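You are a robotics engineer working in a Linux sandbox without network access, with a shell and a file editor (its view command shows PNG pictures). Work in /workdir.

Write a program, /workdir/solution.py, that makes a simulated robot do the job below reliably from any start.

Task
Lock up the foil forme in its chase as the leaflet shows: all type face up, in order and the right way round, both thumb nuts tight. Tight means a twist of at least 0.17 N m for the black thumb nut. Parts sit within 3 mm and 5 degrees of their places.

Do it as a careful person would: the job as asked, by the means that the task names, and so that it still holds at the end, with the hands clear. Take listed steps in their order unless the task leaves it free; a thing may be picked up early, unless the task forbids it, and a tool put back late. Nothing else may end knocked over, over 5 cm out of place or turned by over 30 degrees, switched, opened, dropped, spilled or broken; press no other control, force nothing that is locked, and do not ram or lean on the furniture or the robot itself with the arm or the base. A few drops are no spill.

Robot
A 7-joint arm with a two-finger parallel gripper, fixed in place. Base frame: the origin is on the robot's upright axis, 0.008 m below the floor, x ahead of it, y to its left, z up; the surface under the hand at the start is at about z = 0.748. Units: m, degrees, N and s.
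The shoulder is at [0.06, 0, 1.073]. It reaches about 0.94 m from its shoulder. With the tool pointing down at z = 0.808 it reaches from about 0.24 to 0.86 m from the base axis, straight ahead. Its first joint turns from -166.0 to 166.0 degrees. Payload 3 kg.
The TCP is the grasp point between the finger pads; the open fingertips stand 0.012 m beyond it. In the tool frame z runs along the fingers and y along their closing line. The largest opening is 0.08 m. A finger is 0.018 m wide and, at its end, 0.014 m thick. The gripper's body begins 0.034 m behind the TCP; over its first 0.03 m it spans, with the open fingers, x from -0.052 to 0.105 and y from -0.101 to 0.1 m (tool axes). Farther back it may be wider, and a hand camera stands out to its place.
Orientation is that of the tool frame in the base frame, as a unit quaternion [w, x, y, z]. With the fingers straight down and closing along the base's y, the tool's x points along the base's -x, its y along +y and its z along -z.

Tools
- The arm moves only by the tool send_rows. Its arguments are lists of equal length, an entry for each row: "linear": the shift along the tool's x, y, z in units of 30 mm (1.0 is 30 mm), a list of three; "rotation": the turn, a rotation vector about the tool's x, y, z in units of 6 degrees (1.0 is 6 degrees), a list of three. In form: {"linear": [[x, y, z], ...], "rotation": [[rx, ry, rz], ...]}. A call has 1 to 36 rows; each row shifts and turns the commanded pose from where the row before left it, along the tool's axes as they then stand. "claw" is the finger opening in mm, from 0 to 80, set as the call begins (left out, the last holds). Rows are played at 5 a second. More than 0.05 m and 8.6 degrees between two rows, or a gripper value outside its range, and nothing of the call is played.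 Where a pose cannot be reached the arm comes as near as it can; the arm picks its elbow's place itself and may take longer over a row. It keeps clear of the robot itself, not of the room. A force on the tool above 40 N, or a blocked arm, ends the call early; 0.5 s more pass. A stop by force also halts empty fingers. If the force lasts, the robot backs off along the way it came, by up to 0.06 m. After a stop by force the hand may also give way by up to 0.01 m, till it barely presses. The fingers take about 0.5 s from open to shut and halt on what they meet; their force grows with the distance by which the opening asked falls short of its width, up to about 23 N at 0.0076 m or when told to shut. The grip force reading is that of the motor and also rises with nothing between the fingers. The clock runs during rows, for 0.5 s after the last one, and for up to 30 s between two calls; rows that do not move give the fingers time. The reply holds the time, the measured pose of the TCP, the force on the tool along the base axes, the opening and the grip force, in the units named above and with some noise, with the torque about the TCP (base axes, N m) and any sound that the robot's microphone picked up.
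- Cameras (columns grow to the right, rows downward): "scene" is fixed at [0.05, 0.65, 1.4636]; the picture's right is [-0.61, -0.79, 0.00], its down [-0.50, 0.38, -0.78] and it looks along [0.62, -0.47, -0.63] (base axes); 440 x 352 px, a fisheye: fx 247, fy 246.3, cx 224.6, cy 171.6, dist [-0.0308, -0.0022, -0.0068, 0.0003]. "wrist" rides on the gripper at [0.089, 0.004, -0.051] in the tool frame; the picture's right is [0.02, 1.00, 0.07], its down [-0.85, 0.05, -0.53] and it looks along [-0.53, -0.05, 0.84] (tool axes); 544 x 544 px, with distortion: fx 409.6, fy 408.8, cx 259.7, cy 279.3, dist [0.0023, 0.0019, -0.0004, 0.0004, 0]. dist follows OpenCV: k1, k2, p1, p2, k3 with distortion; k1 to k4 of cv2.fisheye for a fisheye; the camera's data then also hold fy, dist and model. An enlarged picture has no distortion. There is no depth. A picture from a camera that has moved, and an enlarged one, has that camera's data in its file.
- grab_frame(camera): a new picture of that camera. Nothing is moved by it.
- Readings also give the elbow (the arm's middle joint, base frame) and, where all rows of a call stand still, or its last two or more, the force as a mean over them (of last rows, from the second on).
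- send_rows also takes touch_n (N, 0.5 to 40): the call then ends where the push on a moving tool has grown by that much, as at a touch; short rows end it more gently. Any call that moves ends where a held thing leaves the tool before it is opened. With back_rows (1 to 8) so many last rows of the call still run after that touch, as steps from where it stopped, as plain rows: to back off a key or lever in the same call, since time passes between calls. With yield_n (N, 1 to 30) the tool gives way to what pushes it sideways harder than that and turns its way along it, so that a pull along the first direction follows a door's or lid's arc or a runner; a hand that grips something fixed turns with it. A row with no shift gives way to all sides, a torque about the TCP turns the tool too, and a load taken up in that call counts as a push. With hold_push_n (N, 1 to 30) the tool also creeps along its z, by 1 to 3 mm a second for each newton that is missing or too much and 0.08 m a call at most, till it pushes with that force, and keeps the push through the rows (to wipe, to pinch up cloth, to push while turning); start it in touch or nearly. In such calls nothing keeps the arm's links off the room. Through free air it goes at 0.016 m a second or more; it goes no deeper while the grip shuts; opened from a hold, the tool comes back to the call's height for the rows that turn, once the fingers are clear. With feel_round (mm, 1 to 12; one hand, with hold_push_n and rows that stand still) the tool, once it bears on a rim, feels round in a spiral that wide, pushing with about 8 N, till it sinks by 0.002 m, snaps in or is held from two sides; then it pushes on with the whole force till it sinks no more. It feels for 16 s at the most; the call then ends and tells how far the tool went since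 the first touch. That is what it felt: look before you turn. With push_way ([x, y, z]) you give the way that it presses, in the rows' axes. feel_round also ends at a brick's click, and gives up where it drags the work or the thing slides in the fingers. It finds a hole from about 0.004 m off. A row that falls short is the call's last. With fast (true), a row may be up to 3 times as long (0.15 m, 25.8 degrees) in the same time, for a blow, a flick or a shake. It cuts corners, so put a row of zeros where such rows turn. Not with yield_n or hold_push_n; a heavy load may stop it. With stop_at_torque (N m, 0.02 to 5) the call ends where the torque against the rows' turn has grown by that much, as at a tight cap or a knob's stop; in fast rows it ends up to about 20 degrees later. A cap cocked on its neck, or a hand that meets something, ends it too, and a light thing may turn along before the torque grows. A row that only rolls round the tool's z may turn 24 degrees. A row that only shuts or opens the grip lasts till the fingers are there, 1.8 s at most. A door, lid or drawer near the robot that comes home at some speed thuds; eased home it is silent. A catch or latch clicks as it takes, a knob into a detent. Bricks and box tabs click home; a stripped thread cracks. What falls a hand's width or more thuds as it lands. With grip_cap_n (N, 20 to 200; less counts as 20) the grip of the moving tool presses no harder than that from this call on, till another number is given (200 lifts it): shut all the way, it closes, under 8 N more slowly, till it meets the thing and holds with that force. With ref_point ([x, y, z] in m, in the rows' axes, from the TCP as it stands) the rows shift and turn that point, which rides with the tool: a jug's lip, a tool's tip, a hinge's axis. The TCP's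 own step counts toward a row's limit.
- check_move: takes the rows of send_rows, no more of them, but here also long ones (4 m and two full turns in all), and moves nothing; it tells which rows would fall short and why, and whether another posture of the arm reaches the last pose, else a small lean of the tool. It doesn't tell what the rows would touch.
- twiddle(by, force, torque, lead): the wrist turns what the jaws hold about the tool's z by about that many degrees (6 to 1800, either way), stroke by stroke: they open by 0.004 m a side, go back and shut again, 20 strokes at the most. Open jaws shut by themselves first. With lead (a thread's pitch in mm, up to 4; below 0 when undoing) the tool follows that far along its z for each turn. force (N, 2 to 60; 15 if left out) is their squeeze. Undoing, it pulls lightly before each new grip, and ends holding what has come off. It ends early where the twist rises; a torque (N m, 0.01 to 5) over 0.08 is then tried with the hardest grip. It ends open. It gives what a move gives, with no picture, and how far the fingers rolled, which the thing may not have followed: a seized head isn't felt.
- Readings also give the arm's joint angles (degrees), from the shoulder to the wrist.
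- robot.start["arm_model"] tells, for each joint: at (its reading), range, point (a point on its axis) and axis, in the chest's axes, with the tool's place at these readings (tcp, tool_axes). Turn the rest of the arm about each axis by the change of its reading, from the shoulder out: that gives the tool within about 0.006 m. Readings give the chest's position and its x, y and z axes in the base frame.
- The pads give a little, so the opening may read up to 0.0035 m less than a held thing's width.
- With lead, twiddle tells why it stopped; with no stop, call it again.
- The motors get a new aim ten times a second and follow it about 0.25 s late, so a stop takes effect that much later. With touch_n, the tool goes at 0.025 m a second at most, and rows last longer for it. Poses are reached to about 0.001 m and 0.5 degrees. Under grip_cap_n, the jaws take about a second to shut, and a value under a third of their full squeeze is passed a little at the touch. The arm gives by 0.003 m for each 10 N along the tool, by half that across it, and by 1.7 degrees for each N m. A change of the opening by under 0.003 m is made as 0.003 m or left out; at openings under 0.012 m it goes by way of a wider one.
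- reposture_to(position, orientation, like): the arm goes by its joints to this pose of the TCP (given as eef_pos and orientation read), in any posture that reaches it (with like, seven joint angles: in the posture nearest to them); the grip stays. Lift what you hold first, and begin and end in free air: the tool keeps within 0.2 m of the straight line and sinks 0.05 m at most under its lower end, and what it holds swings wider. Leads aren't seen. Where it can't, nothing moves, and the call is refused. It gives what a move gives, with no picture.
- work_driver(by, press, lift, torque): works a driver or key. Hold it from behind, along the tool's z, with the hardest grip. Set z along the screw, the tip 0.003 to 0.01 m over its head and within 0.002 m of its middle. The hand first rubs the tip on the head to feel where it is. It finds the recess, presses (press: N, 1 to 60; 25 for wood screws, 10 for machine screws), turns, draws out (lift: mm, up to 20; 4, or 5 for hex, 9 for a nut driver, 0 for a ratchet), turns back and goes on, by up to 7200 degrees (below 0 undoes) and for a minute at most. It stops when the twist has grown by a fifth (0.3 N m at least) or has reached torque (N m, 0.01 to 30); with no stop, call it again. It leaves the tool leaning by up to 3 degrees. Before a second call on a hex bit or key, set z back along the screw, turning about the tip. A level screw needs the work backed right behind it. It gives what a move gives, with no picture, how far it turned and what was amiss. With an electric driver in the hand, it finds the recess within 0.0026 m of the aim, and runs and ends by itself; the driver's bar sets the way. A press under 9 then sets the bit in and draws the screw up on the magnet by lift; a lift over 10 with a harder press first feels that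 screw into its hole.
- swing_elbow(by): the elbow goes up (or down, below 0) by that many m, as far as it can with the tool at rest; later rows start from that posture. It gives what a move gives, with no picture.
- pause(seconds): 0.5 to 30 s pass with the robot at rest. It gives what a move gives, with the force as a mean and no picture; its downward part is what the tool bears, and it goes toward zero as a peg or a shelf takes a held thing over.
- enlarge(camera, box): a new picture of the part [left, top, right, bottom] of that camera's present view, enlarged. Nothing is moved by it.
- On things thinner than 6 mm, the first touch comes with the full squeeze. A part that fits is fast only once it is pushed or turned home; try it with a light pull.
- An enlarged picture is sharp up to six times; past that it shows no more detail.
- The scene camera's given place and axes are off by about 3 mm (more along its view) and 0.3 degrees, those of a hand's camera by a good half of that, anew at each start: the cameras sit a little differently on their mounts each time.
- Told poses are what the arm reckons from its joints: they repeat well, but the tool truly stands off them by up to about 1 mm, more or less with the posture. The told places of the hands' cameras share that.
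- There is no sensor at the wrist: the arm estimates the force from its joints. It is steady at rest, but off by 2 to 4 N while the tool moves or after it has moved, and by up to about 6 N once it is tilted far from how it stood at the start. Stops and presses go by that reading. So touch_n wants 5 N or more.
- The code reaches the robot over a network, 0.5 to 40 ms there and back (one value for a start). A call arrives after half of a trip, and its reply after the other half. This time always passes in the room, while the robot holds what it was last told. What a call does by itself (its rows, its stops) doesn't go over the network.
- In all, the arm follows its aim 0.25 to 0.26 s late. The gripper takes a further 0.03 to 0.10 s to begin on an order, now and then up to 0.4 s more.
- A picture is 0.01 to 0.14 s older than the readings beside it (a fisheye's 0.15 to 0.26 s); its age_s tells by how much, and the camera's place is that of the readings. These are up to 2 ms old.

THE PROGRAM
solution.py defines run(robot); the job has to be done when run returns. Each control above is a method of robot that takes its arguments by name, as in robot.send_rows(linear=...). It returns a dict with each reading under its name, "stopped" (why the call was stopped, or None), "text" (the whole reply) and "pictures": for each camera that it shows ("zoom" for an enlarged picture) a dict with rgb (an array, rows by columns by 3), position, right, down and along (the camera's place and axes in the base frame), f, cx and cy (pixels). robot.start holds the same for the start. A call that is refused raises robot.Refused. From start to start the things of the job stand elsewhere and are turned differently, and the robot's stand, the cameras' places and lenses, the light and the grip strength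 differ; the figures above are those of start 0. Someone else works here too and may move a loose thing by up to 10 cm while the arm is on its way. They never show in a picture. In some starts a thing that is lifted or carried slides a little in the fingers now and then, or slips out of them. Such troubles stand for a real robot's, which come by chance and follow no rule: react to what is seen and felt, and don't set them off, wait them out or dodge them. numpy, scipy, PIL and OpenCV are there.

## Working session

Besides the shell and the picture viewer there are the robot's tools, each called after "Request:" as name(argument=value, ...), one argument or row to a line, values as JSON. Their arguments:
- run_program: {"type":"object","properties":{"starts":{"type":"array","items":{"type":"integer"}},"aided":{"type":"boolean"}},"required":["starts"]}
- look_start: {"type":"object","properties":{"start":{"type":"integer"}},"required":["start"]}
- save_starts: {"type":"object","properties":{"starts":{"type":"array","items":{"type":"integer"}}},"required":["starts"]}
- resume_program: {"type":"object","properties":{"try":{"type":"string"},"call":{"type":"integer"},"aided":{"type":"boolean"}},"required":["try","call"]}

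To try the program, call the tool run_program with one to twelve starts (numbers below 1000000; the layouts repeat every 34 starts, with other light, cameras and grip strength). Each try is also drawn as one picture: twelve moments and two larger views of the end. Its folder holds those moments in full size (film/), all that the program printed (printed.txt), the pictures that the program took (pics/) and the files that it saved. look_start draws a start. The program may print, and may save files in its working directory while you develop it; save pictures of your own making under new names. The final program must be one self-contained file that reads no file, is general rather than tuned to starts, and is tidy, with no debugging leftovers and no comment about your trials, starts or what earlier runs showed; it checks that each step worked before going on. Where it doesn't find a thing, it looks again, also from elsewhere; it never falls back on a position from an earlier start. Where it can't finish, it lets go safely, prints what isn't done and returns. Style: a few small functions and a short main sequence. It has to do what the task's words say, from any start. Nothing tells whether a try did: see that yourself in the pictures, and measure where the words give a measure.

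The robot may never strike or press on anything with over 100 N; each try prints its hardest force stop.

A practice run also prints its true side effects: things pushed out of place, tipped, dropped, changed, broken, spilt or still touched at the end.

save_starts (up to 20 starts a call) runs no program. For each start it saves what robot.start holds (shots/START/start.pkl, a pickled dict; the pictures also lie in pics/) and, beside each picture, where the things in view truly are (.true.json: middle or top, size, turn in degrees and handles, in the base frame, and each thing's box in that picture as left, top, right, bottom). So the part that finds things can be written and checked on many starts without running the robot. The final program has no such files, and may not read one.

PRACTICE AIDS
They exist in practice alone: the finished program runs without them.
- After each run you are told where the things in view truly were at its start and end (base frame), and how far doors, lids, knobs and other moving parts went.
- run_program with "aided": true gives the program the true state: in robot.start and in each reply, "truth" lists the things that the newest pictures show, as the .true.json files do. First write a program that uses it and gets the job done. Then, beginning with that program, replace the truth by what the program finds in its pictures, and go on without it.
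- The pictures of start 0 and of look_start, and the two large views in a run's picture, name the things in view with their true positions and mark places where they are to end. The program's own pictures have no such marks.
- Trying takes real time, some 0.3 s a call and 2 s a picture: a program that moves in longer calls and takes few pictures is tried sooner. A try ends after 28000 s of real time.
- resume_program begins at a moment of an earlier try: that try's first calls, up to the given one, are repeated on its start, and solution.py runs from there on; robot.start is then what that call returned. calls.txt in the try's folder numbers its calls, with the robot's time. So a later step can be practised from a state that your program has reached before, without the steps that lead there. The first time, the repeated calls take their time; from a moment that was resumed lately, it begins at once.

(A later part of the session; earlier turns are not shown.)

```bash
cd /workdir && cat src/a1_head.py src/a2_things.py src/c_arm.py
```

```text
"""Sets the foil forme in its chase, step by step as on the leaflet, and locks it up.

Lengths are in m and angles in degrees, unless a name or comment says otherwise.
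"""
import contextlib
import functools
import itertools
from dataclasses import dataclass, field, replace

import cv2
import numpy as np
from scipy import ndimage
from scipy.optimize import least_squares
from scipy.sparse import csgraph
from scipy.spatial import Delaunay, KDTree, distance
from scipy.spatial.transform import Rotation

MM = 0.001
UP = np.array([0.0, 0.0, 1.0])


class Trouble(Exception):
    """A step did not work."""


# ---------------------------------------------------------------- geometry

def unit(v):
    return v / np.linalg.norm(v, axis=-1, keepdims=True)


def wrap(angle, period=360.0):
    return (angle + period / 2) % period - period / 2


def turn(axis, angle):
    return Rotation.from_euler(axis, angle, degrees=True).as_matrix()


def heading(v):
    return np.degrees(np.arctan2(v[1], v[0]))


def level(angle):
    """The level unit vector with this heading."""
    return np.array([np.cos(np.radians(angle)), np.sin(np.radians(angle)), 0.0])


def tool_down(yaw, tilt=0.0):
    """Fingers down and camera looking toward yaw; tilt swings the fingertips that way."""
    return turn("z", yaw) @ turn("y", 180.0 - tilt)


@dataclass(eq=False)
class Pose:
    """A frame; a @ b is b, given in a's frame, seen from outside."""
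    pos: np.ndarray
    rot: np.ndarray

    def __matmul__(self, inner):
        return replace(inner, pos=self.world(inner.pos), rot=self.rot @ inner.rot)

    @property
    def inverse(self):
        return Pose(-self.pos @ self.rot, self.rot.T)

    @property
    def yaw(self):
        return heading(self.rot[:, 0])

    def world(self, points):
        return self.pos + np.asarray(points) @ self.rot.T

    def local(self, points):
        return (points - self.pos) @ self.rot

    def shifted(self, shift):
        return replace(self, pos=self.pos + shift)

    def slid(self, x, y, yaw=0.0, z=0.0):
        """The same, shifted (mm) along its own axes and turned."""
        return replace(self, pos=self.world(np.array([x, y, z]) * MM), rot=self.rot @ turn("z", yaw))


# ---------------------------------------------------------------- the things

# Length, width and height in mm. Faces of type and rules stand RELIEF above that.
SIZES = {"chase": (228, 204, 17), "red": (144, 18, 12), "green": (144, 24, 12), "reglet": (144, 12, 12),
         "rule": (144, 12, 21.3), "quoin": (59.5, 29.5, 12), "nut": (24, 24, 10),
         "peace": (36, 36, 21.3), "level": (36, 36, 21.3), "enter": (36, 36, 21.3), "exit": (36, 36, 21.3),
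         "flower": (28, 30, 21.3), "seven": (22, 30, 21.3), "two": (22, 30, 21.3), "nought": (22, 30, 21.3),
         "finger": (24, 30, 60), "palm": (44, 210, 64)}
RELIEF = 2 * MM
INSIDE = np.array([200.0, 176.0]) * MM
FLOOR = 8 * MM
STUDS = np.array([[-27.2, -72.6, 26.0], [84.6, 15.7, 26.0]]) * MM
BORES = {"quoin": 8 * MM, "nut": 6.5 * MM}
TYPE = ("peace", "level", "enter", "exit", "flower", "seven", "two", "nought")
# The turn after which a thing looks the same again.
SYMMETRY = {kind: 360 if kind in TYPE else 180 for kind in SIZES} | {"flower": 180, "nought": 180, "nut": 30}
LIES = Rotation.create_group("O").as_matrix().round()
# The bars' hue, how far it may be off, and their least saturation.
HUES = {"red": (-2, 14, 0.7), "green": (148, 25, 0.3), "reglet": (22, 18, 0.35), "rule": (42, 25, 0.3)}

# Outlines of the raised faces as they lie in the forme: x,y in 0.1 mm, the raised side to the left.
FACE_OUTLINES = {
    "peace": "-36,-9 29,-8 46,-28 46,-33 40,-38 -8,-52 -31,-26 / -140,113 -140,40 -105,39 -101,44 -97,79 -6,79 -4,77 "
             "-8,72 -8,63 7,34 3,28 -149,26 -150,-4 -147,-7 -86,-9 -71,-38 -49,-66 -54,-72 -142,-113 -143,-123 "
             "-140,-129 -122,-146 -112,-147 -83,-129 -16,-99 50,-131 114,-149 124,-149 144,-123 143,-116 62,-95 "
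             "41,-86 37,-79 103,-55 107,-51 107,-43 88,-21 84,-10 144,-6 148,1 148,26 57,29 35,69 34,77 97,79 100,76 "
             "103,40 110,37 134,37 141,44 141,108 137,114 30,115 27,122 35,135 34,142 16,149 -2,151 -26,115",
    "level": "69,110 75,104 55,62 45,32 45,20 62,10 22,8 20,105 24,109 / -24,110 -19,105 -19,10 -53,8 -51,12 -41,16 "
             "-40,25 -63,72 -74,105 -70,109 / -124,150 -132,144 -132,112 -113,109 -104,104 -112,99 -113,88 -75,9 "
             "-143,8 -150,2 -150,-30 -26,-32 -21,-35 -17,-148 15,-149 19,-146 20,-37 23,-33 146,-32 149,-29 149,1 "
             "143,8 79,9 91,48 110,90 108,98 97,105 131,111 132,144 125,150",
    "enter": "55,149 47,149 33,138 -2,101 -27,63 -68,-21 -89,-55 -120,-90 -150,-112 -133,-148 -121,-146 -99,-130 "
             "-67,-97 -40,-54 -6,12 28,-59 51,-91 80,-121 120,-149 130,-147 149,-129 149,-117 103,-85 71,-49 57,-27 "
             "34,24 23,66 42,91 70,116 68,132",
    "exit": "131,119 94,121 88,115 86,38 26,38 23,43 22,146 15,150 -15,150 -24,141 -24,40 -87,38 -90,43 -91,118 "
            "-102,122 -132,121 -137,114 -135,4 -128,0 -25,-1 -23,-86 -25,-95 -101,-94 -105,-89 -106,-7 -144,-5 "
            "-150,-11 -149,-146 -146,-149 -106,-149 -105,-137 -101,-132 147,-131 150,-122 150,-15 146,-6 112,-5 "
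            "103,-11 101,-95 27,-95 23,-89 23,-5 27,0 129,0 133,4",
    "flower": "14,-26 1,-29 -20,-26 -34,-36 -41,-49 -40,-82 -35,-91 -19,-103 -4,-106 13,-103 34,-86 40,-74 41,-60 "
              "34,-43 / -8,15 -15,8 -15,-7 -9,-13 1,-14 12,-5 14,3 3,15 / -80,41 -91,36 -106,16 -106,-14 -100,-26 "
              "-84,-38 -57,-40 -44,-34 -29,-17 -28,17 -41,33 -55,41 / 61,43 39,36 26,20 29,4 26,-19 42,-36 68,-41 "
              "84,-35 99,-21 105,-9 106,4 99,22 89,33 76,41 / -18,105 -27,100 -40,83 -41,51 -35,39 -19,27 -10,30 "
              "13,27 21,31 35,46 41,63 39,78 34,88 13,105 -3,108",
    "seven": "-79,120 -82,116 -82,92 -53,52 -29,-1 -18,-53 -14,-116 -11,-119 27,-118 30,-90 26,-52 16,-8 -3,41 "
             "-26,80 73,82 77,85 77,118 66,121",
    "two": "-25,115 -41,106 -62,81 -68,63 -68,35 -64,18 -38,-29 4,-76 2,-81 -7,-82 -73,-81 -80,-90 -80,-111 "
           "-72,-120 77,-119 79,-90 30,-46 -2,-9 -22,26 -26,52 -20,68 -10,78 4,84 28,80 54,59 61,59 79,74 80,86 "
           "61,104 39,115 20,120 -7,120",
    "nought": "-10,84 5,84 18,75 32,49 36,28 36,-27 33,-43 18,-74 5,-83 -13,-81 -23,-73 -35,-42 -38,-17 -38,15 -33,52 "
              "-25,72 / -16,119 -34,114 -50,104 -68,77 -79,34 -81,-16 -71,-69 -56,-96 -43,-108 -25,-116 11,-119 "
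              "31,-113 50,-98 68,-70 79,-25 79,29 67,74 48,101 32,114 12,120",
    "rule": "698,15 698,35 -698,35 -698,15 / 698,-35 698,-15 -698,-15 -698,-35",
}
FACES = {kind: [np.array([pair.split(",") for pair in loop.split()], float) * 0.1 * MM for loop in text.split("/")]
         for kind, text in FACE_OUTLINES.items()}
POCKETS = {kind: [np.array([(x - 19, -y), (x - 19, y), (x + 19, y), (x + 19, -y)]) * MM for x in (-46, 0, 46)]
           for kind, y in (("red", 5), ("green", 8))}


@dataclass(eq=False)
class Thing(Pose):
    """A block; pos is the middle of its underside. If it has fallen over, lie turns its own axes into these."""
    kind: str
    score: float = 0.0
    lie: np.ndarray = field(default_factory=lambda: np.eye(3))

    @property
    def size(self):
        return np.abs(self.lie) @ SIZES[self.kind] * MM

    @property
    def face_up(self):
        return self.lie[2, 2] > 0.5

    @property
    def lean(self):
        return np.degrees(np.arccos(min(self.rot[2, 2], 1.0)))

    @property
    def guessed(self):
        """The same, marked as not yet seen there."""
        return replace(self, score=0.0)

    @property
    def height(self):
        return self.size[2] + RELIEF * (self.kind in FACES and self.face_up)

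    @property
    def top(self):
        return self.world(self.size * UP)

    @property
    def middle(self):
        return self.world(self.size * UP / 2)

    def lying(self, lie):
        """The same block, with another of its sides counted as the underside."""
        other = replace(self, rot=self.rot @ self.lie @ lie.T, lie=lie)
        return other.shifted(self.middle - other.middle)

    def on_lowest_side(self):
        return self.lying(max(LIES, key=lambda lie: (self.rot @ self.lie)[2] @ lie[2] + 1e-6 * lie[0, 0]))

    def fallen_flat(self):
        """The block after it has dropped flat about its lowest corner."""
        leaning = self.on_lowest_side()
        flat = replace(leaning, rot=Rotation.align_vectors([UP], [leaning.rot[:, 2]])[0].as_matrix() @ leaning.rot)
        lowest = leaning.corners()[:, 2].argmin()
        return flat.shifted(leaning.corners()[lowest] - flat.corners()[lowest])

    def resting_on(self, point):
        """The block with its middle over a point and its lowest corner at that height."""
        return self.shifted(point - np.r_[self.middle[:2], self.corners()[:, 2].min()])

    def corners(self, margin=0.0):
        signs = np.array(list(itertools.product((-0.5, 0.5), (-0.5, 0.5), (0, 1))))
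        return self.world(signs * (self.size + [2 * margin, 2 * margin, 0]))

    def skin(self):
        """Points all over the top, and below it on a tall thing; of the chase, on its frame and studs."""
        x, y = (np.linspace(-side / 2, side / 2, int(side / 0.004) + 2) for side in self.size[:2])
        points = np.stack(np.meshgrid(x, y, np.arange(self.height, 0.0, -0.025)), -1).reshape(-1, 3)
        if self.kind == "chase":
            frame = points[np.any(np.abs(points[:, :2]) > INSIDE / 2, axis=1)]
            points = np.vstack([frame, np.clip(frame, [*-INSIDE / 2, 0], [*INSIDE / 2, 1])] +
                               [STUDS + 3 * MM * level(angle) for angle in range(0, 360, 45)])
        return self.world(points)

    def distance(self, points):
        """How far points lie outside the outline, seen from above."""
        return (np.abs(self.local(points)[..., :2]) - self.size[:2] / 2).max(-1)

    def top_at(self, points):
        """The height of the top at points that lie well within its outline; elsewhere zero."""
        top = np.full(points.shape[:-1], self.corners()[1::2, 2].min())
        if self.kind == "chase":
            top[np.all(np.abs(self.local(points)[..., :2]) < INSIDE / 2 + 0.002, -1)] = self.pos[2] + FLOOR
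        return top * (self.distance(points) < -0.002)

    def hides(self, points, eye):
        """Which points lie behind this block, seen from eye."""
        start = self.local(eye)
        way = self.local(points) - start + 1e-12
        near, far = (self.size * [-0.5, -0.5, 0] - start) / way, (self.size * [0.5, 0.5, 1] - start) / way
        enter, leave = np.minimum(near, far).max(-1), np.maximum(near, far).min(-1)
        return (enter < leave) & (enter < 1.003) & (leave > 0)


# ---------------------------------------------------------------- the arm

FINGERTIP = 0.012
SHUT, WIDEST = 0.007, 0.08
UPPER_ARM, FOREARM = 0.327, 0.393
# Boxes in the tool frame (low and high corner, mm). A finger's y counts from its pad; the rest has a margin.
FINGER_BOXES = np.array([[(-9, 0, -6), (9, 14, 12)], [(-10, 0, -15), (10, 19, -6)], [(-11, 0, -36), (11, 27, -15)]])
HAND_BOXES = np.array([[(-26, -106, -150), (26, 106, -32)], [(-57, -26, -95), (0, 26, -41)],
                       [(0, -32, -105), (117, 32, -44)], [(-80, -80, -300), (80, 80, -105)]])


def finger_blocks(pose, gap):
    """The parts of the hand that get into its camera's way."""
    return [Thing(pose.world([0.0, side * (gap / 2 + 0.014), -0.046]), pose.rot, "finger") for side in (-1, 1)] + [
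        Thing(pose.world([0.0, 0.0, -0.1]), pose.rot, "palm")]


def hand_boxes(gap):
    return np.vstack([FINGER_BOXES * MM + [0.0, gap / 2, 0.0], HAND_BOXES * MM])


def hand_clearance(points, pose, gap):
    """How far the hand stays from the nearest of the points."""
    local = pose.local(points)
    local[:, 1] = np.abs(local[:, 1])
    local = local[(local[:, 1] < 0.13) & (np.abs(local[:, 0]) < 0.14) & (local[:, 2] < 0.03), None]
    boxes = hand_boxes(gap)
    return np.maximum(boxes[:, 0] - local, local - boxes[:, 1]).max(-1).min(initial=0.02)


def hand_bottom(pose, gap):
    """The height of the hand's lowest corner."""
    slope = np.array([pose.rot[2, 0], -abs(pose.rot[2, 1]), pose.rot[2, 2]])
    return pose.pos[2] + (hand_boxes(gap) * slope).min(1).sum(1).min()


class Arm:
    """Straight moves, reach and pictures from the hand camera."""

    def __init__(self, robot):
        self.robot = robot
        self.state = robot.pause(seconds=0.5)
        self.shoulder = np.array(self.state["chest position"]) + [0.06, 0.0, 0.0]
        self.camera_error = np.zeros(6)
        self.lens = robot.grab_frame(camera="wrist")["pictures"]["wrist"]
        view = View(self.lens, self.camera_error)
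        self.mount = self.pose.inverse @ Pose(view.eye, view.axes)

    @property
    def pose(self):
        turned = Rotation.from_quat(np.roll(self.state["orientation"], -1))
        return Pose(np.array(self.state["eef_pos"]), turned.as_matrix())

    @property
    def gap(self):
        return self.state["gripper_width"]

    def bearing(self, point):
        return heading(point - self.shoulder)

    def wrist(self, pose):
        """What a tool pose needs: the last joint's angle, the wrist's distance from the shoulder, and its bend."""
        back = heading(pose.local(self.shoulder))
        joint = pose.world(0.088 * level(back) - 0.207 * UP) - self.shoulder
        stretch = np.linalg.norm(joint)
        fold = np.arccos(min((FOREARM ** 2 + stretch ** 2 - UPPER_ARM ** 2) / (2 * FOREARM * stretch), 1.0))
        bend = np.arctan2(-pose.rot[2, 2], pose.rot[:, 2] @ level(heading(joint))) + np.arcsin(joint[2] / stretch) - fold
        return wrap(45.0 - back) - 45.0, stretch, np.degrees(bend)

    def reaches(self, pose, least_bend=7.0):
        roll, stretch, bend = self.wrist(pose)
        sideways = abs(pose.rot[:, 2] @ level(self.bearing(pose.pos) + 90.0))
        return abs(roll + 45.0) < 156.0 - 50.0 * sideways and stretch < 0.716 and bend > least_bend

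    def upright(self, pose):
        """The pose with the fingers swung straight down, at the same height and well within reach."""
        far = np.linalg.norm((pose.pos - self.shoulder)[:2]) - 0.75
        return Pose(pose.pos - max(far, 0.0) * level(self.bearing(pose.pos)), tool_down(pose.yaw + 180.0))

    def play(self, poses, **options):
        """Plays the poses as rows. True if they were stopped on the way."""
        steps = [a.inverse @ b for a, b in zip([self.pose] + poses, poses)]
        linear = [(step.pos / 0.03).tolist() for step in steps]
        rotation = [(Rotation.from_matrix(step.rot).as_rotvec(degrees=True) / 6).tolist() for step in steps]
        for k in range(0, len(poses), 36):
            self.state = self.robot.send_rows(linear=linear[k:k + 36], rotation=rotation[k:k + 36], **options)
            if self.state["stopped"]:
                return True
        return False

    def line(self, start, goal, step):
        """Poses along the straight way, with the hand turning the way that its last joint allows."""
        over = turn("y", 180.0)
        first, final = (Rotation.from_matrix(pose.rot @ over).as_euler("ZYX", degrees=True) for pose in (start, goal))
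        change = final - first
        change[0] -= 360.0 * round((change[0] + self.wrist(goal)[0] - self.wrist(start)[0]) / 360.0)
        length, angle = np.linalg.norm(goal.pos - start.pos), np.hypot(change[0], np.abs(change[1:]).sum())
        # The arm lands best from a short last row, but skips rows of about a millimetre.
        last = 1.0 / max(length / 0.0026, angle / 1.5, 1.0)
        rows = int(np.ceil(max(length / step, angle / 8.0) * (1.0 - last)))
        shares = list(np.linspace(0.0, 1.0 - last, rows + 1)[1:]) + [1.0]
        return [Pose(start.pos + (goal.pos - start.pos) * s, turn("ZYX", first + change * s) @ over) for s in shares]

    def move(self, *goals, step=0.03, **options):
        """Goes straight from pose to pose and settles at the last. True if it was stopped on the way."""
        poses = [pose for start, goal in zip((self.pose,) + goals, goals) for pose in self.line(start, goal, step)]
        return self.play(poses + [goals[-1]] * 2, **options)

    def go(self, *goals, **options):
        """A move that has to arrive."""
        if self.move(*goals, **options):
            raise Trouble(f"the arm was stopped on its way: {self.state['stopped']}")
        miss = goals[-1].inverse @ self.pose
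        if np.linalg.norm(miss.pos) > 0.006 or Rotation.from_matrix(miss.rot).magnitude() > np.radians(3):
            raise Trouble("the arm fell short of its aim")

    def touch(self, pose, way, before=0.004, beyond=0.003):
        """Comes up to a pose along a way, slowly at the end, and goes on till it touches. True if it did."""
        if self.move(pose.shifted(-before * way), step=0.005, touch_n=9):
            return True
        creep = [pose.shifted(depth * way) for depth in np.arange(1.1 * MM - before, beyond + MM, 1.1 * MM)]
        return self.play(creep + creep[-1:] * 2, touch_n=6)

    def swing(self, pose):
        """Goes through free air to a pose, with the elbow up. False if it can't get there."""
        like = [self.bearing(pose.pos), 15.0, 0.0, 110.0, 0.0, 60.0, self.wrist(pose)[0]]
        try:
            self.robot.reposture_to(position=pose.pos.tolist(), like=[float(angle) for angle in like],
                                    orientation=np.roll(Rotation.from_matrix(pose.rot).as_quat(), 1).tolist())
        except self.robot.Refused:
            return False
        self.state = self.robot.pause(seconds=0.5)
        return True

    def lift_elbow(self, height):
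        """Brings the elbow back up; if it has gone far round, by a swing at a safe height."""
        drift = abs(self.state["joint angles"][2])
        if drift > 80.0:
            self.move(self.pose.shifted(max(height - self.pose.pos[2], 0.0) * UP))
            self.swing(self.pose.shifted(0.04 * level(self.bearing(self.pose.pos))))
        elif drift > 45.0:
            self.state = self.robot.swing_elbow(by=0.2)

    def claw(self, gap):
        self.play([self.pose] * 4, claw=float(np.clip(gap / MM, 0.0, 80.0)))

    def camera_pose(self, eye, yaw, pitch):
        """The tool pose that puts the camera at eye, looking pitch from straight down toward yaw."""
        own_pitch = np.degrees(np.arctan2(-self.mount.rot[0, 2], self.mount.rot[2, 2]))
        rot = tool_down(yaw, pitch - own_pitch)
        return Pose(eye - rot @ self.mount.pos, rot)

    def viewpoint(self, target, rot, distance):
        """The tool pose with that turn from which the camera sees target clear of the fingers."""
        return Pose(target - rot @ self.mount.world(distance * np.array([0.0, -0.2, 1.0])), rot)

    def look(self, points=None):
        """A picture from the hand; with points, an enlarged one of the region around them."""
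        fingers = finger_blocks(self.pose, self.gap)
        if points is None:
            return View(self.robot.grab_frame(camera="wrist")["pictures"]["wrist"], self.camera_error, fingers)
        camera = self.pose @ self.mount
        now = dict(self.lens, position=camera.pos, **dict(zip(("right", "down", "along"), camera.rot.T)))
        size = len(self.lens["rgb"])
        pixels = np.clip(View(now, self.camera_error).project(points), 0, size)
        half = np.clip(np.ptp(pixels, axis=0).max() / 2, size / 12, size / 2)
        middle = np.clip((pixels.min(0) + pixels.max(0)) / 2, half, size - half)
        box = [int(round(edge)) for edge in (*(middle - half), *(middle + half))]
        return View(self.robot.enlarge(camera="wrist", box=box)["pictures"]["zoom"], self.camera_error, fingers)
```

```bash
cd /workdir && cat src/f_handle.py
```

```text
# ---------------------------------------------------------------- planning grips

def grip_width(part, grip):
    return min(np.abs(grip.rot[:, 1]) @ part.size, part.size.max() if part.kind == "nut" else 1.0)


def grip_height(height, rot, tip):
    """How far over its underside a part is held, so that the fingertips stay at least tip above that."""
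    return max(height - 0.014, tip + np.abs(rot[2]) @ [0.009, 0.0, FINGERTIP])


def grips(part, turns, offsets=(0,), tilts=(0,), tip=None):
    """Hand poses in a part's frame: turned about it, offset (mm) along it, and tilted about the closing line."""
    tip = tip or (7.5 if part.size[2] > 0.02 else 2.0) * MM
    poses = [Pose(np.array([offset * MM, 0.0, 0.0]), tool_down(angle, tilt))
             for tilt in tilts for offset in offsets for angle in turns]
    return [pose.shifted(grip_height(part.size[2], pose.rot, tip) * UP) for pose in poses]


def any_grips(part, tip=None):
    """All grips by which a part can be lifted, the surest first."""
    tilts = (0, 15, -15, 30, -30, 42, -42)
    if part.size[0] > WIDEST:
        return grips(part, (0, 180), (0, 20, -20, 40, -40, 58, -58), tilts, tip)
    ends = grips(part, (0, 180), (20, -20), tilts, tip) if part.size[0] > 0.05 else []
    return grips(part, range(0, 360, 30 if part.kind == "nut" and part.face_up else 90), (0,), tilts, tip) + ends


def lifts(part):
    """The ways to move a part without turning it over: how it is held at the end, and the grips for that."""
    flat = part.fallen_flat()
    flat = flat.shifted(part.middle - flat.middle)
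    for tip in (None, part.size[2] - 0.007):
        yield flat, any_grips(part, tip)
        if part.lean > 5.0:
            yield part, [part.inverse @ flat @ grip for grip in any_grips(part, tip)]


def quarters(part):
    """How many quarter turns in the fingers it takes to get a part face up."""
    if part.face_up:
        return 0
    return 1 if 0.0 < np.abs(np.cross(UP, part.lie[:, 2])) @ part.size < WIDEST else 2


def turnings(part):
    """The ways to turn a part a quarter nearer to face up; it may be left to drop the last bit by itself."""
    flat = part.fallen_flat()
    for side in range(0, 360, 90):
        axis, length = np.cross(level(side), UP), np.abs(level(side)) @ part.size
        quarter = Rotation.from_rotvec(90 * axis, degrees=True).as_matrix().round()
        if quarters(part.lying(quarter @ part.lie)) < quarters(part) and np.abs(axis) @ part.size < WIDEST:
            angle = 90.0 - (length < 0.04) * min(0.55 * heading((length, part.size[2])), 0.9 / part.size[2], 28.0)
            tilts = sorted(range(18, 73, 6), key=lambda tilt: abs(tilt - angle / 2))
            rots = [rot for tilt in tilts for rot in (tool_down(side, -tilt), tool_down(side + 180, tilt))]
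            yield (replace(flat, rot=flat.rot @ Rotation.from_rotvec(angle * axis, degrees=True).as_matrix()),
                   [Pose(grip_height(part.size[2], rot, 0.002) * UP +
                         (grip_height(length, quarter @ rot, 0.002) - length / 2) * level(side), rot) for rot in rots])


def twins(part):
    """The part in each turn in which it looks the same."""
    return [part.slid(0, 0, angle) for angle in range(0, 360, SYMMETRY[part.kind] if part.face_up else 360)]


def plan_pick(bench, obstacles, part, options):
    """Of the options (grip, spot to set the part down), the first with ample room, else the roomiest.

    Gives the part in the turn to take it in, the grip, the opening and the spot; None if no option has room.
    """
    best, most = None, 0.7 * MM
    for rank, (grip, spot) in enumerate(options):
        width = grip_width(part, grip)
        there = bench.room(obstacles, spot @ grip, width + 0.004)
        for twin, spare in itertools.product(twins(part), (0.012, 0.005)) if there > MM and width < 0.068 else []:
            room = min(bench.room(obstacles, twin @ grip, width + spare), spare / 4) - 1e-6 * rank
            if room > most:
                best, most = (twin, grip, width + spare, spot), room
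    return best


def lies_free(bench, obstacles, spot, margin):
    """Whether a part at that spot would lie on the table and keep a margin to everything else."""
    low = obstacles[obstacles[:, 2] < bench.table + 0.05]
    return np.all(bench.area.find_simplex(spot.corners(-0.005)[:, :2]) >= 0) and spot.distance(low).min() > margin


def free_spots(bench, obstacles, part):
    """Spots in easy reach where a part, leaning as it does, can be set on the table; the nearest first."""
    base = bench.arm.shoulder * [1, 1, 0] + bench.table * UP
    points = np.array([base + radius * level(bearing) for radius in np.arange(0.44, 0.77, 0.02)
                       for bearing in np.arange(-WIDEST_BEARING, WIDEST_BEARING, 1.2 / radius)])
    points = points[(bench.area.find_simplex(points[:, :2]) >= 0) & (bench.chase.distance(points) > 0)]
    points = points[np.linalg.norm(points - part.pos, axis=1).argsort()]
    around = KDTree(obstacles[obstacles[:, 2] < bench.table + 0.05, :2]).query(points[:, :2])[0]
    part = part.resting_on(np.zeros(3))
    flat = part.fallen_flat()
    for margin in (0.024, 0.008):
        for point, angle in itertools.product(points[around > margin + flat.size[:2].min() / 2], range(0, 360, 30)):
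            there = Pose(point, turn("z", angle))
            if lies_free(bench, obstacles, there @ flat, margin):
                yield there @ part


def usable(bench, obstacles, part, posed, options):
    """The grips that have room at a part, and keep the hand off the table when the part is set down as posed."""
    posed = posed.resting_on(np.zeros(3))
    return (grip for grip in options if hand_bottom(posed @ grip, grip_width(part, grip)) > MM
            and plan_pick(bench, obstacles, part, [(grip, part)]))


def possible(bench, obstacles, part, ways):
    return any(any(usable(bench, obstacles, part, *way)) for way in ways(part))


def plan_move(bench, obstacles, part, ways, good):
    """A plan to bring a part to a good spot in one of these ways; None if there is none."""
    for posed, options in ways(part):
        options = list(usable(bench, obstacles, part, posed, options))
        for rank, spot in enumerate(free_spots(bench, obstacles, posed) if options else []):
            if rank < 150 or rank % 11 == 0:
                fitting = [(grip, spot) for grip in options if bench.arm.wrist(spot @ grip)[1] > 0.37]
                if good(spot.fallen_flat()) and (plan := plan_pick(bench, obstacles, part, fitting)):
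                    return plan
    return None


def presses(part, yaws, tilts):
    """Poses in which the shut fingertips bear on the middle of a part's top."""
    middle = part.world(part.height * UP) + 0.01 * np.tan(np.radians(part.lean)) * UP
    return [Pose(middle, tool_down(yaw, tilt)).slid(-9 * np.sign(tilt), 0, 0, -FINGERTIP / MM)
            for tilt in tilts for yaw in yaws]


def plan_drag(bench, obstacles, part, good):
    """The press and the shift that draw a part to a good spot by the shortest free way; None if there is none."""
    bearing = bench.arm.bearing(part.pos)
    poses = [pose for pose in presses(part, bearing + np.arange(0, 360, 15), (0, 15, -15, -30, -42))
             if bench.room(obstacles, pose, 0.0) > 2 * MM]
    low = obstacles[obstacles[:, 2] < bench.table + 0.04]

    def leeway(spot):
        return spot.distance(low[spot.local(low)[:, 2] > 0.003]).min(initial=1.0)

    ways = [-level(bearing + side) for side in sorted(range(-165, 181, 15), key=abs)]
    ways += [level(part.yaw + side) for side in range(0, 360, 90)]
    margin = min(leeway(part) - MM, 3 * MM)
    for distance in np.arange(0.01, 0.16, 0.01) if poses else []:
        ways = [way for way in ways if leeway(part.shifted(distance * way)) > margin]
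        for way in ways:
            spot = part.fallen_flat().resting_on(bench.ground(part.middle + distance * way))
            if lies_free(bench, obstacles, spot, margin) and good(spot) and good(spot.shifted(-0.008 * way)):
                for pose in poses:
                    stops = [pose.shifted(share * distance * way) for share in (0.25, 0.5, 0.75, 1.0)]
                    if all(hand_clearance(obstacles, stop, 0.0) > 2 * MM and bench.arm.reaches(stop, -10.0) for stop in stops):
                        return pose, distance * way
    return None


# ---------------------------------------------------------------- handling parts

def holds(arm, width):
    return -0.0036 < arm.gap - width < 0.003


def pick(bench, part, grip, gap):
    """Takes a loose part and lifts it. A grip that turns out to be blocked is not tried again."""
    arm, ready = bench.arm, bench.ready(part)
    bench.blocked.append(pose := part @ grip)
    bench.travel(pose.slid(0, 0, 0, -100 if ready else -50))
    bench.blocked.pop()
    bench.blocked.append(pose := bench.see(part) @ grip if ready else pose)
    arm.go(pose.slid(0, 0, 0, -35), claw=gap / MM)
    arm.go(pose, step=0.005, touch_n=9)
    bench.blocked.pop()
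    arm.claw(0.0)
    if not (holds(arm, grip_width(part, grip)) or part.lean > 5.0 and arm.gap > SHUT):
        arm.claw(gap)
        arm.go(pose.slid(0, 0, 0, -35), step=0.012)
        raise Trouble(f"the fingers missed the {part.kind}")
    bench.swap(part)
    bench.held = (part @ grip).inverse @ (part if ready else part.guessed)
    arm.go(pose.shifted(0.03 * UP), step=0.012, **({} if ready else {"touch_n": 14}))


def let_go(bench):
    arm = bench.arm
    arm.claw(arm.gap + 0.004)
    bench.held = None
    arm.go(arm.pose.slid(0, 0, 0, -35), step=0.012)


def put_down(bench, spot):
    """Sets the held part on a free spot."""
    arm, pose = bench.arm, spot @ bench.held.inverse
    bench.travel(pose.shifted(0.035 * UP))
    arm.touch(pose, -UP, before=0.008, beyond=0.005)
    sure = bench.held.score and arm.gap > SHUT and arm.pose.pos[2] < pose.pos[2] + 0.007
    bench.loose.append(spot.fallen_flat() if sure else spot.fallen_flat().guessed)
    let_go(bench)


def drag(bench, pose, shift):
    """Presses the shut fingers on top of a part, where they touch it at that pose, and draws it along."""
    arm = bench.arm
    bench.travel(pose.shifted(0.04 * UP))
    arm.claw(0.0)
    if not arm.touch(pose, -UP, beyond=0.007) or arm.pose.pos[2] > pose.pos[2] + 0.006:
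        raise Trouble("the part to be drawn along is not there")
    pressed = arm.pose.shifted(-0.003 * UP)
    arm.move(pressed, pressed.shifted(shift), step=0.004)
    arm.go(arm.pose.shifted(0.04 * UP), step=0.012)


def carry_over(bench, part, ways, good):
    """Brings a loose part to a good spot in one of these ways. False if none is open."""
    if plan := plan_move(bench, bench.obstacles(without=part), part, ways, good):
        pick(bench, *plan[:3])
        put_down(bench, plan[3])
    return bool(plan)


def shift_part(bench, part, good):
    """Lifts a loose part over to a good spot, or else draws it toward one. False if there is no way."""
    if carry_over(bench, part, lifts, good):
        return True
    obstacles = bench.obstacles(without=part)
    liftable = functools.partial(possible, bench, obstacles, ways=lifts)
    plan = plan_drag(bench, obstacles, part, good) or not liftable(part) and plan_drag(bench, obstacles, part, liftable)
    if plan and bench.ready(part):
        pose, shift = plan
        bench.travel(pose.slid(0, 0, 0, -100))
        seen = bench.see(part)
        drag(bench, pose.shifted(seen.pos - part.pos), shift)
        bench.travel(pose.shifted(shift).slid(0, 0, 0, -100))
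        bench.swap(part, bench.see(seen.shifted(shift), was=part))
    elif plan:
        drag(bench, *plan)
        bench.swap(part, part.shifted(plan[1]).guessed)
    return bool(plan)


def make_room(bench, part, good):
    """Moves a part that can't be taken as it lies to a good spot, or else the nearest part that may be in its way."""
    if shift_part(bench, part, good):
        return True
    front = part.shifted(-0.02 * level(bench.arm.bearing(part.pos)))
    near = {other: front.distance(other.skin()).min() for other in bench.loose if other is not part and other.score}
    return any(shift_part(bench, other, lambda spot: front.distance(spot.skin()).min() > 0.1)
               for other in sorted(near, key=near.get) if near[other] < 0.08)


def tidy_up(bench):
    """Gets every loose part face up on the table."""
    for _ in range(16):
        part = min((part for part in bench.loose if not (part.score and bench.ready(part))),
                   key=lambda part: (part.score > 0, -part.middle[2]), default=None)
        if part is None:
            return
        obstacles = bench.obstacles(without=part)

        def good(spot):
            return bench.ready(spot) or possible(bench, obstacles, spot, turnings)

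        if not part.score:
            if not (seen := bench.examine(part)):
                raise Trouble(f"the {part.kind} is not to be found")
            bench.swap(part, seen)
        elif not (carry_over(bench, part, turnings, good) or make_room(bench, part, good)):
            break
    raise Trouble(f"the {part.kind} can't be stood face up")


def push(bench, part, way, distance):
    """Pushes a part in the chase from behind, about that far, until it stops."""
    arm, obstacles = bench.arm, bench.obstacles()
    length, width = np.abs(way @ part.rot) @ part.size, np.abs(np.cross(UP, way) @ part.rot) @ part.size
    tip = (7.5 if part.kind in TYPE else 3.0) * MM
    options = []
    for gap, angle, side in itertools.product((0.06, 0.0), (0, 90, 180, 270), (0, 3, -3, 6, -6)):
        if gap == 0.0 or width > WIDEST and angle % 180 == 0:
            behind = length / 2 + (0.014 if angle % 180 else 0.009)
            pose = Pose(part.pos - behind * way + side * MM * np.cross(UP, way) + (FINGERTIP + tip) * UP,
                        tool_down(heading(way) + angle))
            start, end = pose.shifted(-0.004 * way), pose.shifted(distance * way)
            if min(bench.room(obstacles, start, gap), bench.room(bench.tall, end, gap)) > MM:
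                roll = abs(arm.wrist(pose)[0] - arm.wrist(arm.pose)[0])
                options.append((roll + 50 * abs(side) - 9000 * gap, len(options), gap, start, end))
    if not options:
        raise Trouble(f"there is no room to push the {part.kind}")
    _, _, gap, start, end = min(options)
    bench.travel(start.shifted(0.05 * UP))
    arm.go(start.shifted(0.03 * UP), claw=gap / MM)
    arm.go(start, step=0.005, touch_n=9)
    arm.touch(end, way)
    clear = arm.pose.shifted(-0.003 * way)
    arm.go(clear)
    arm.go(clear, clear.shifted(0.05 * UP), step=0.012)
```

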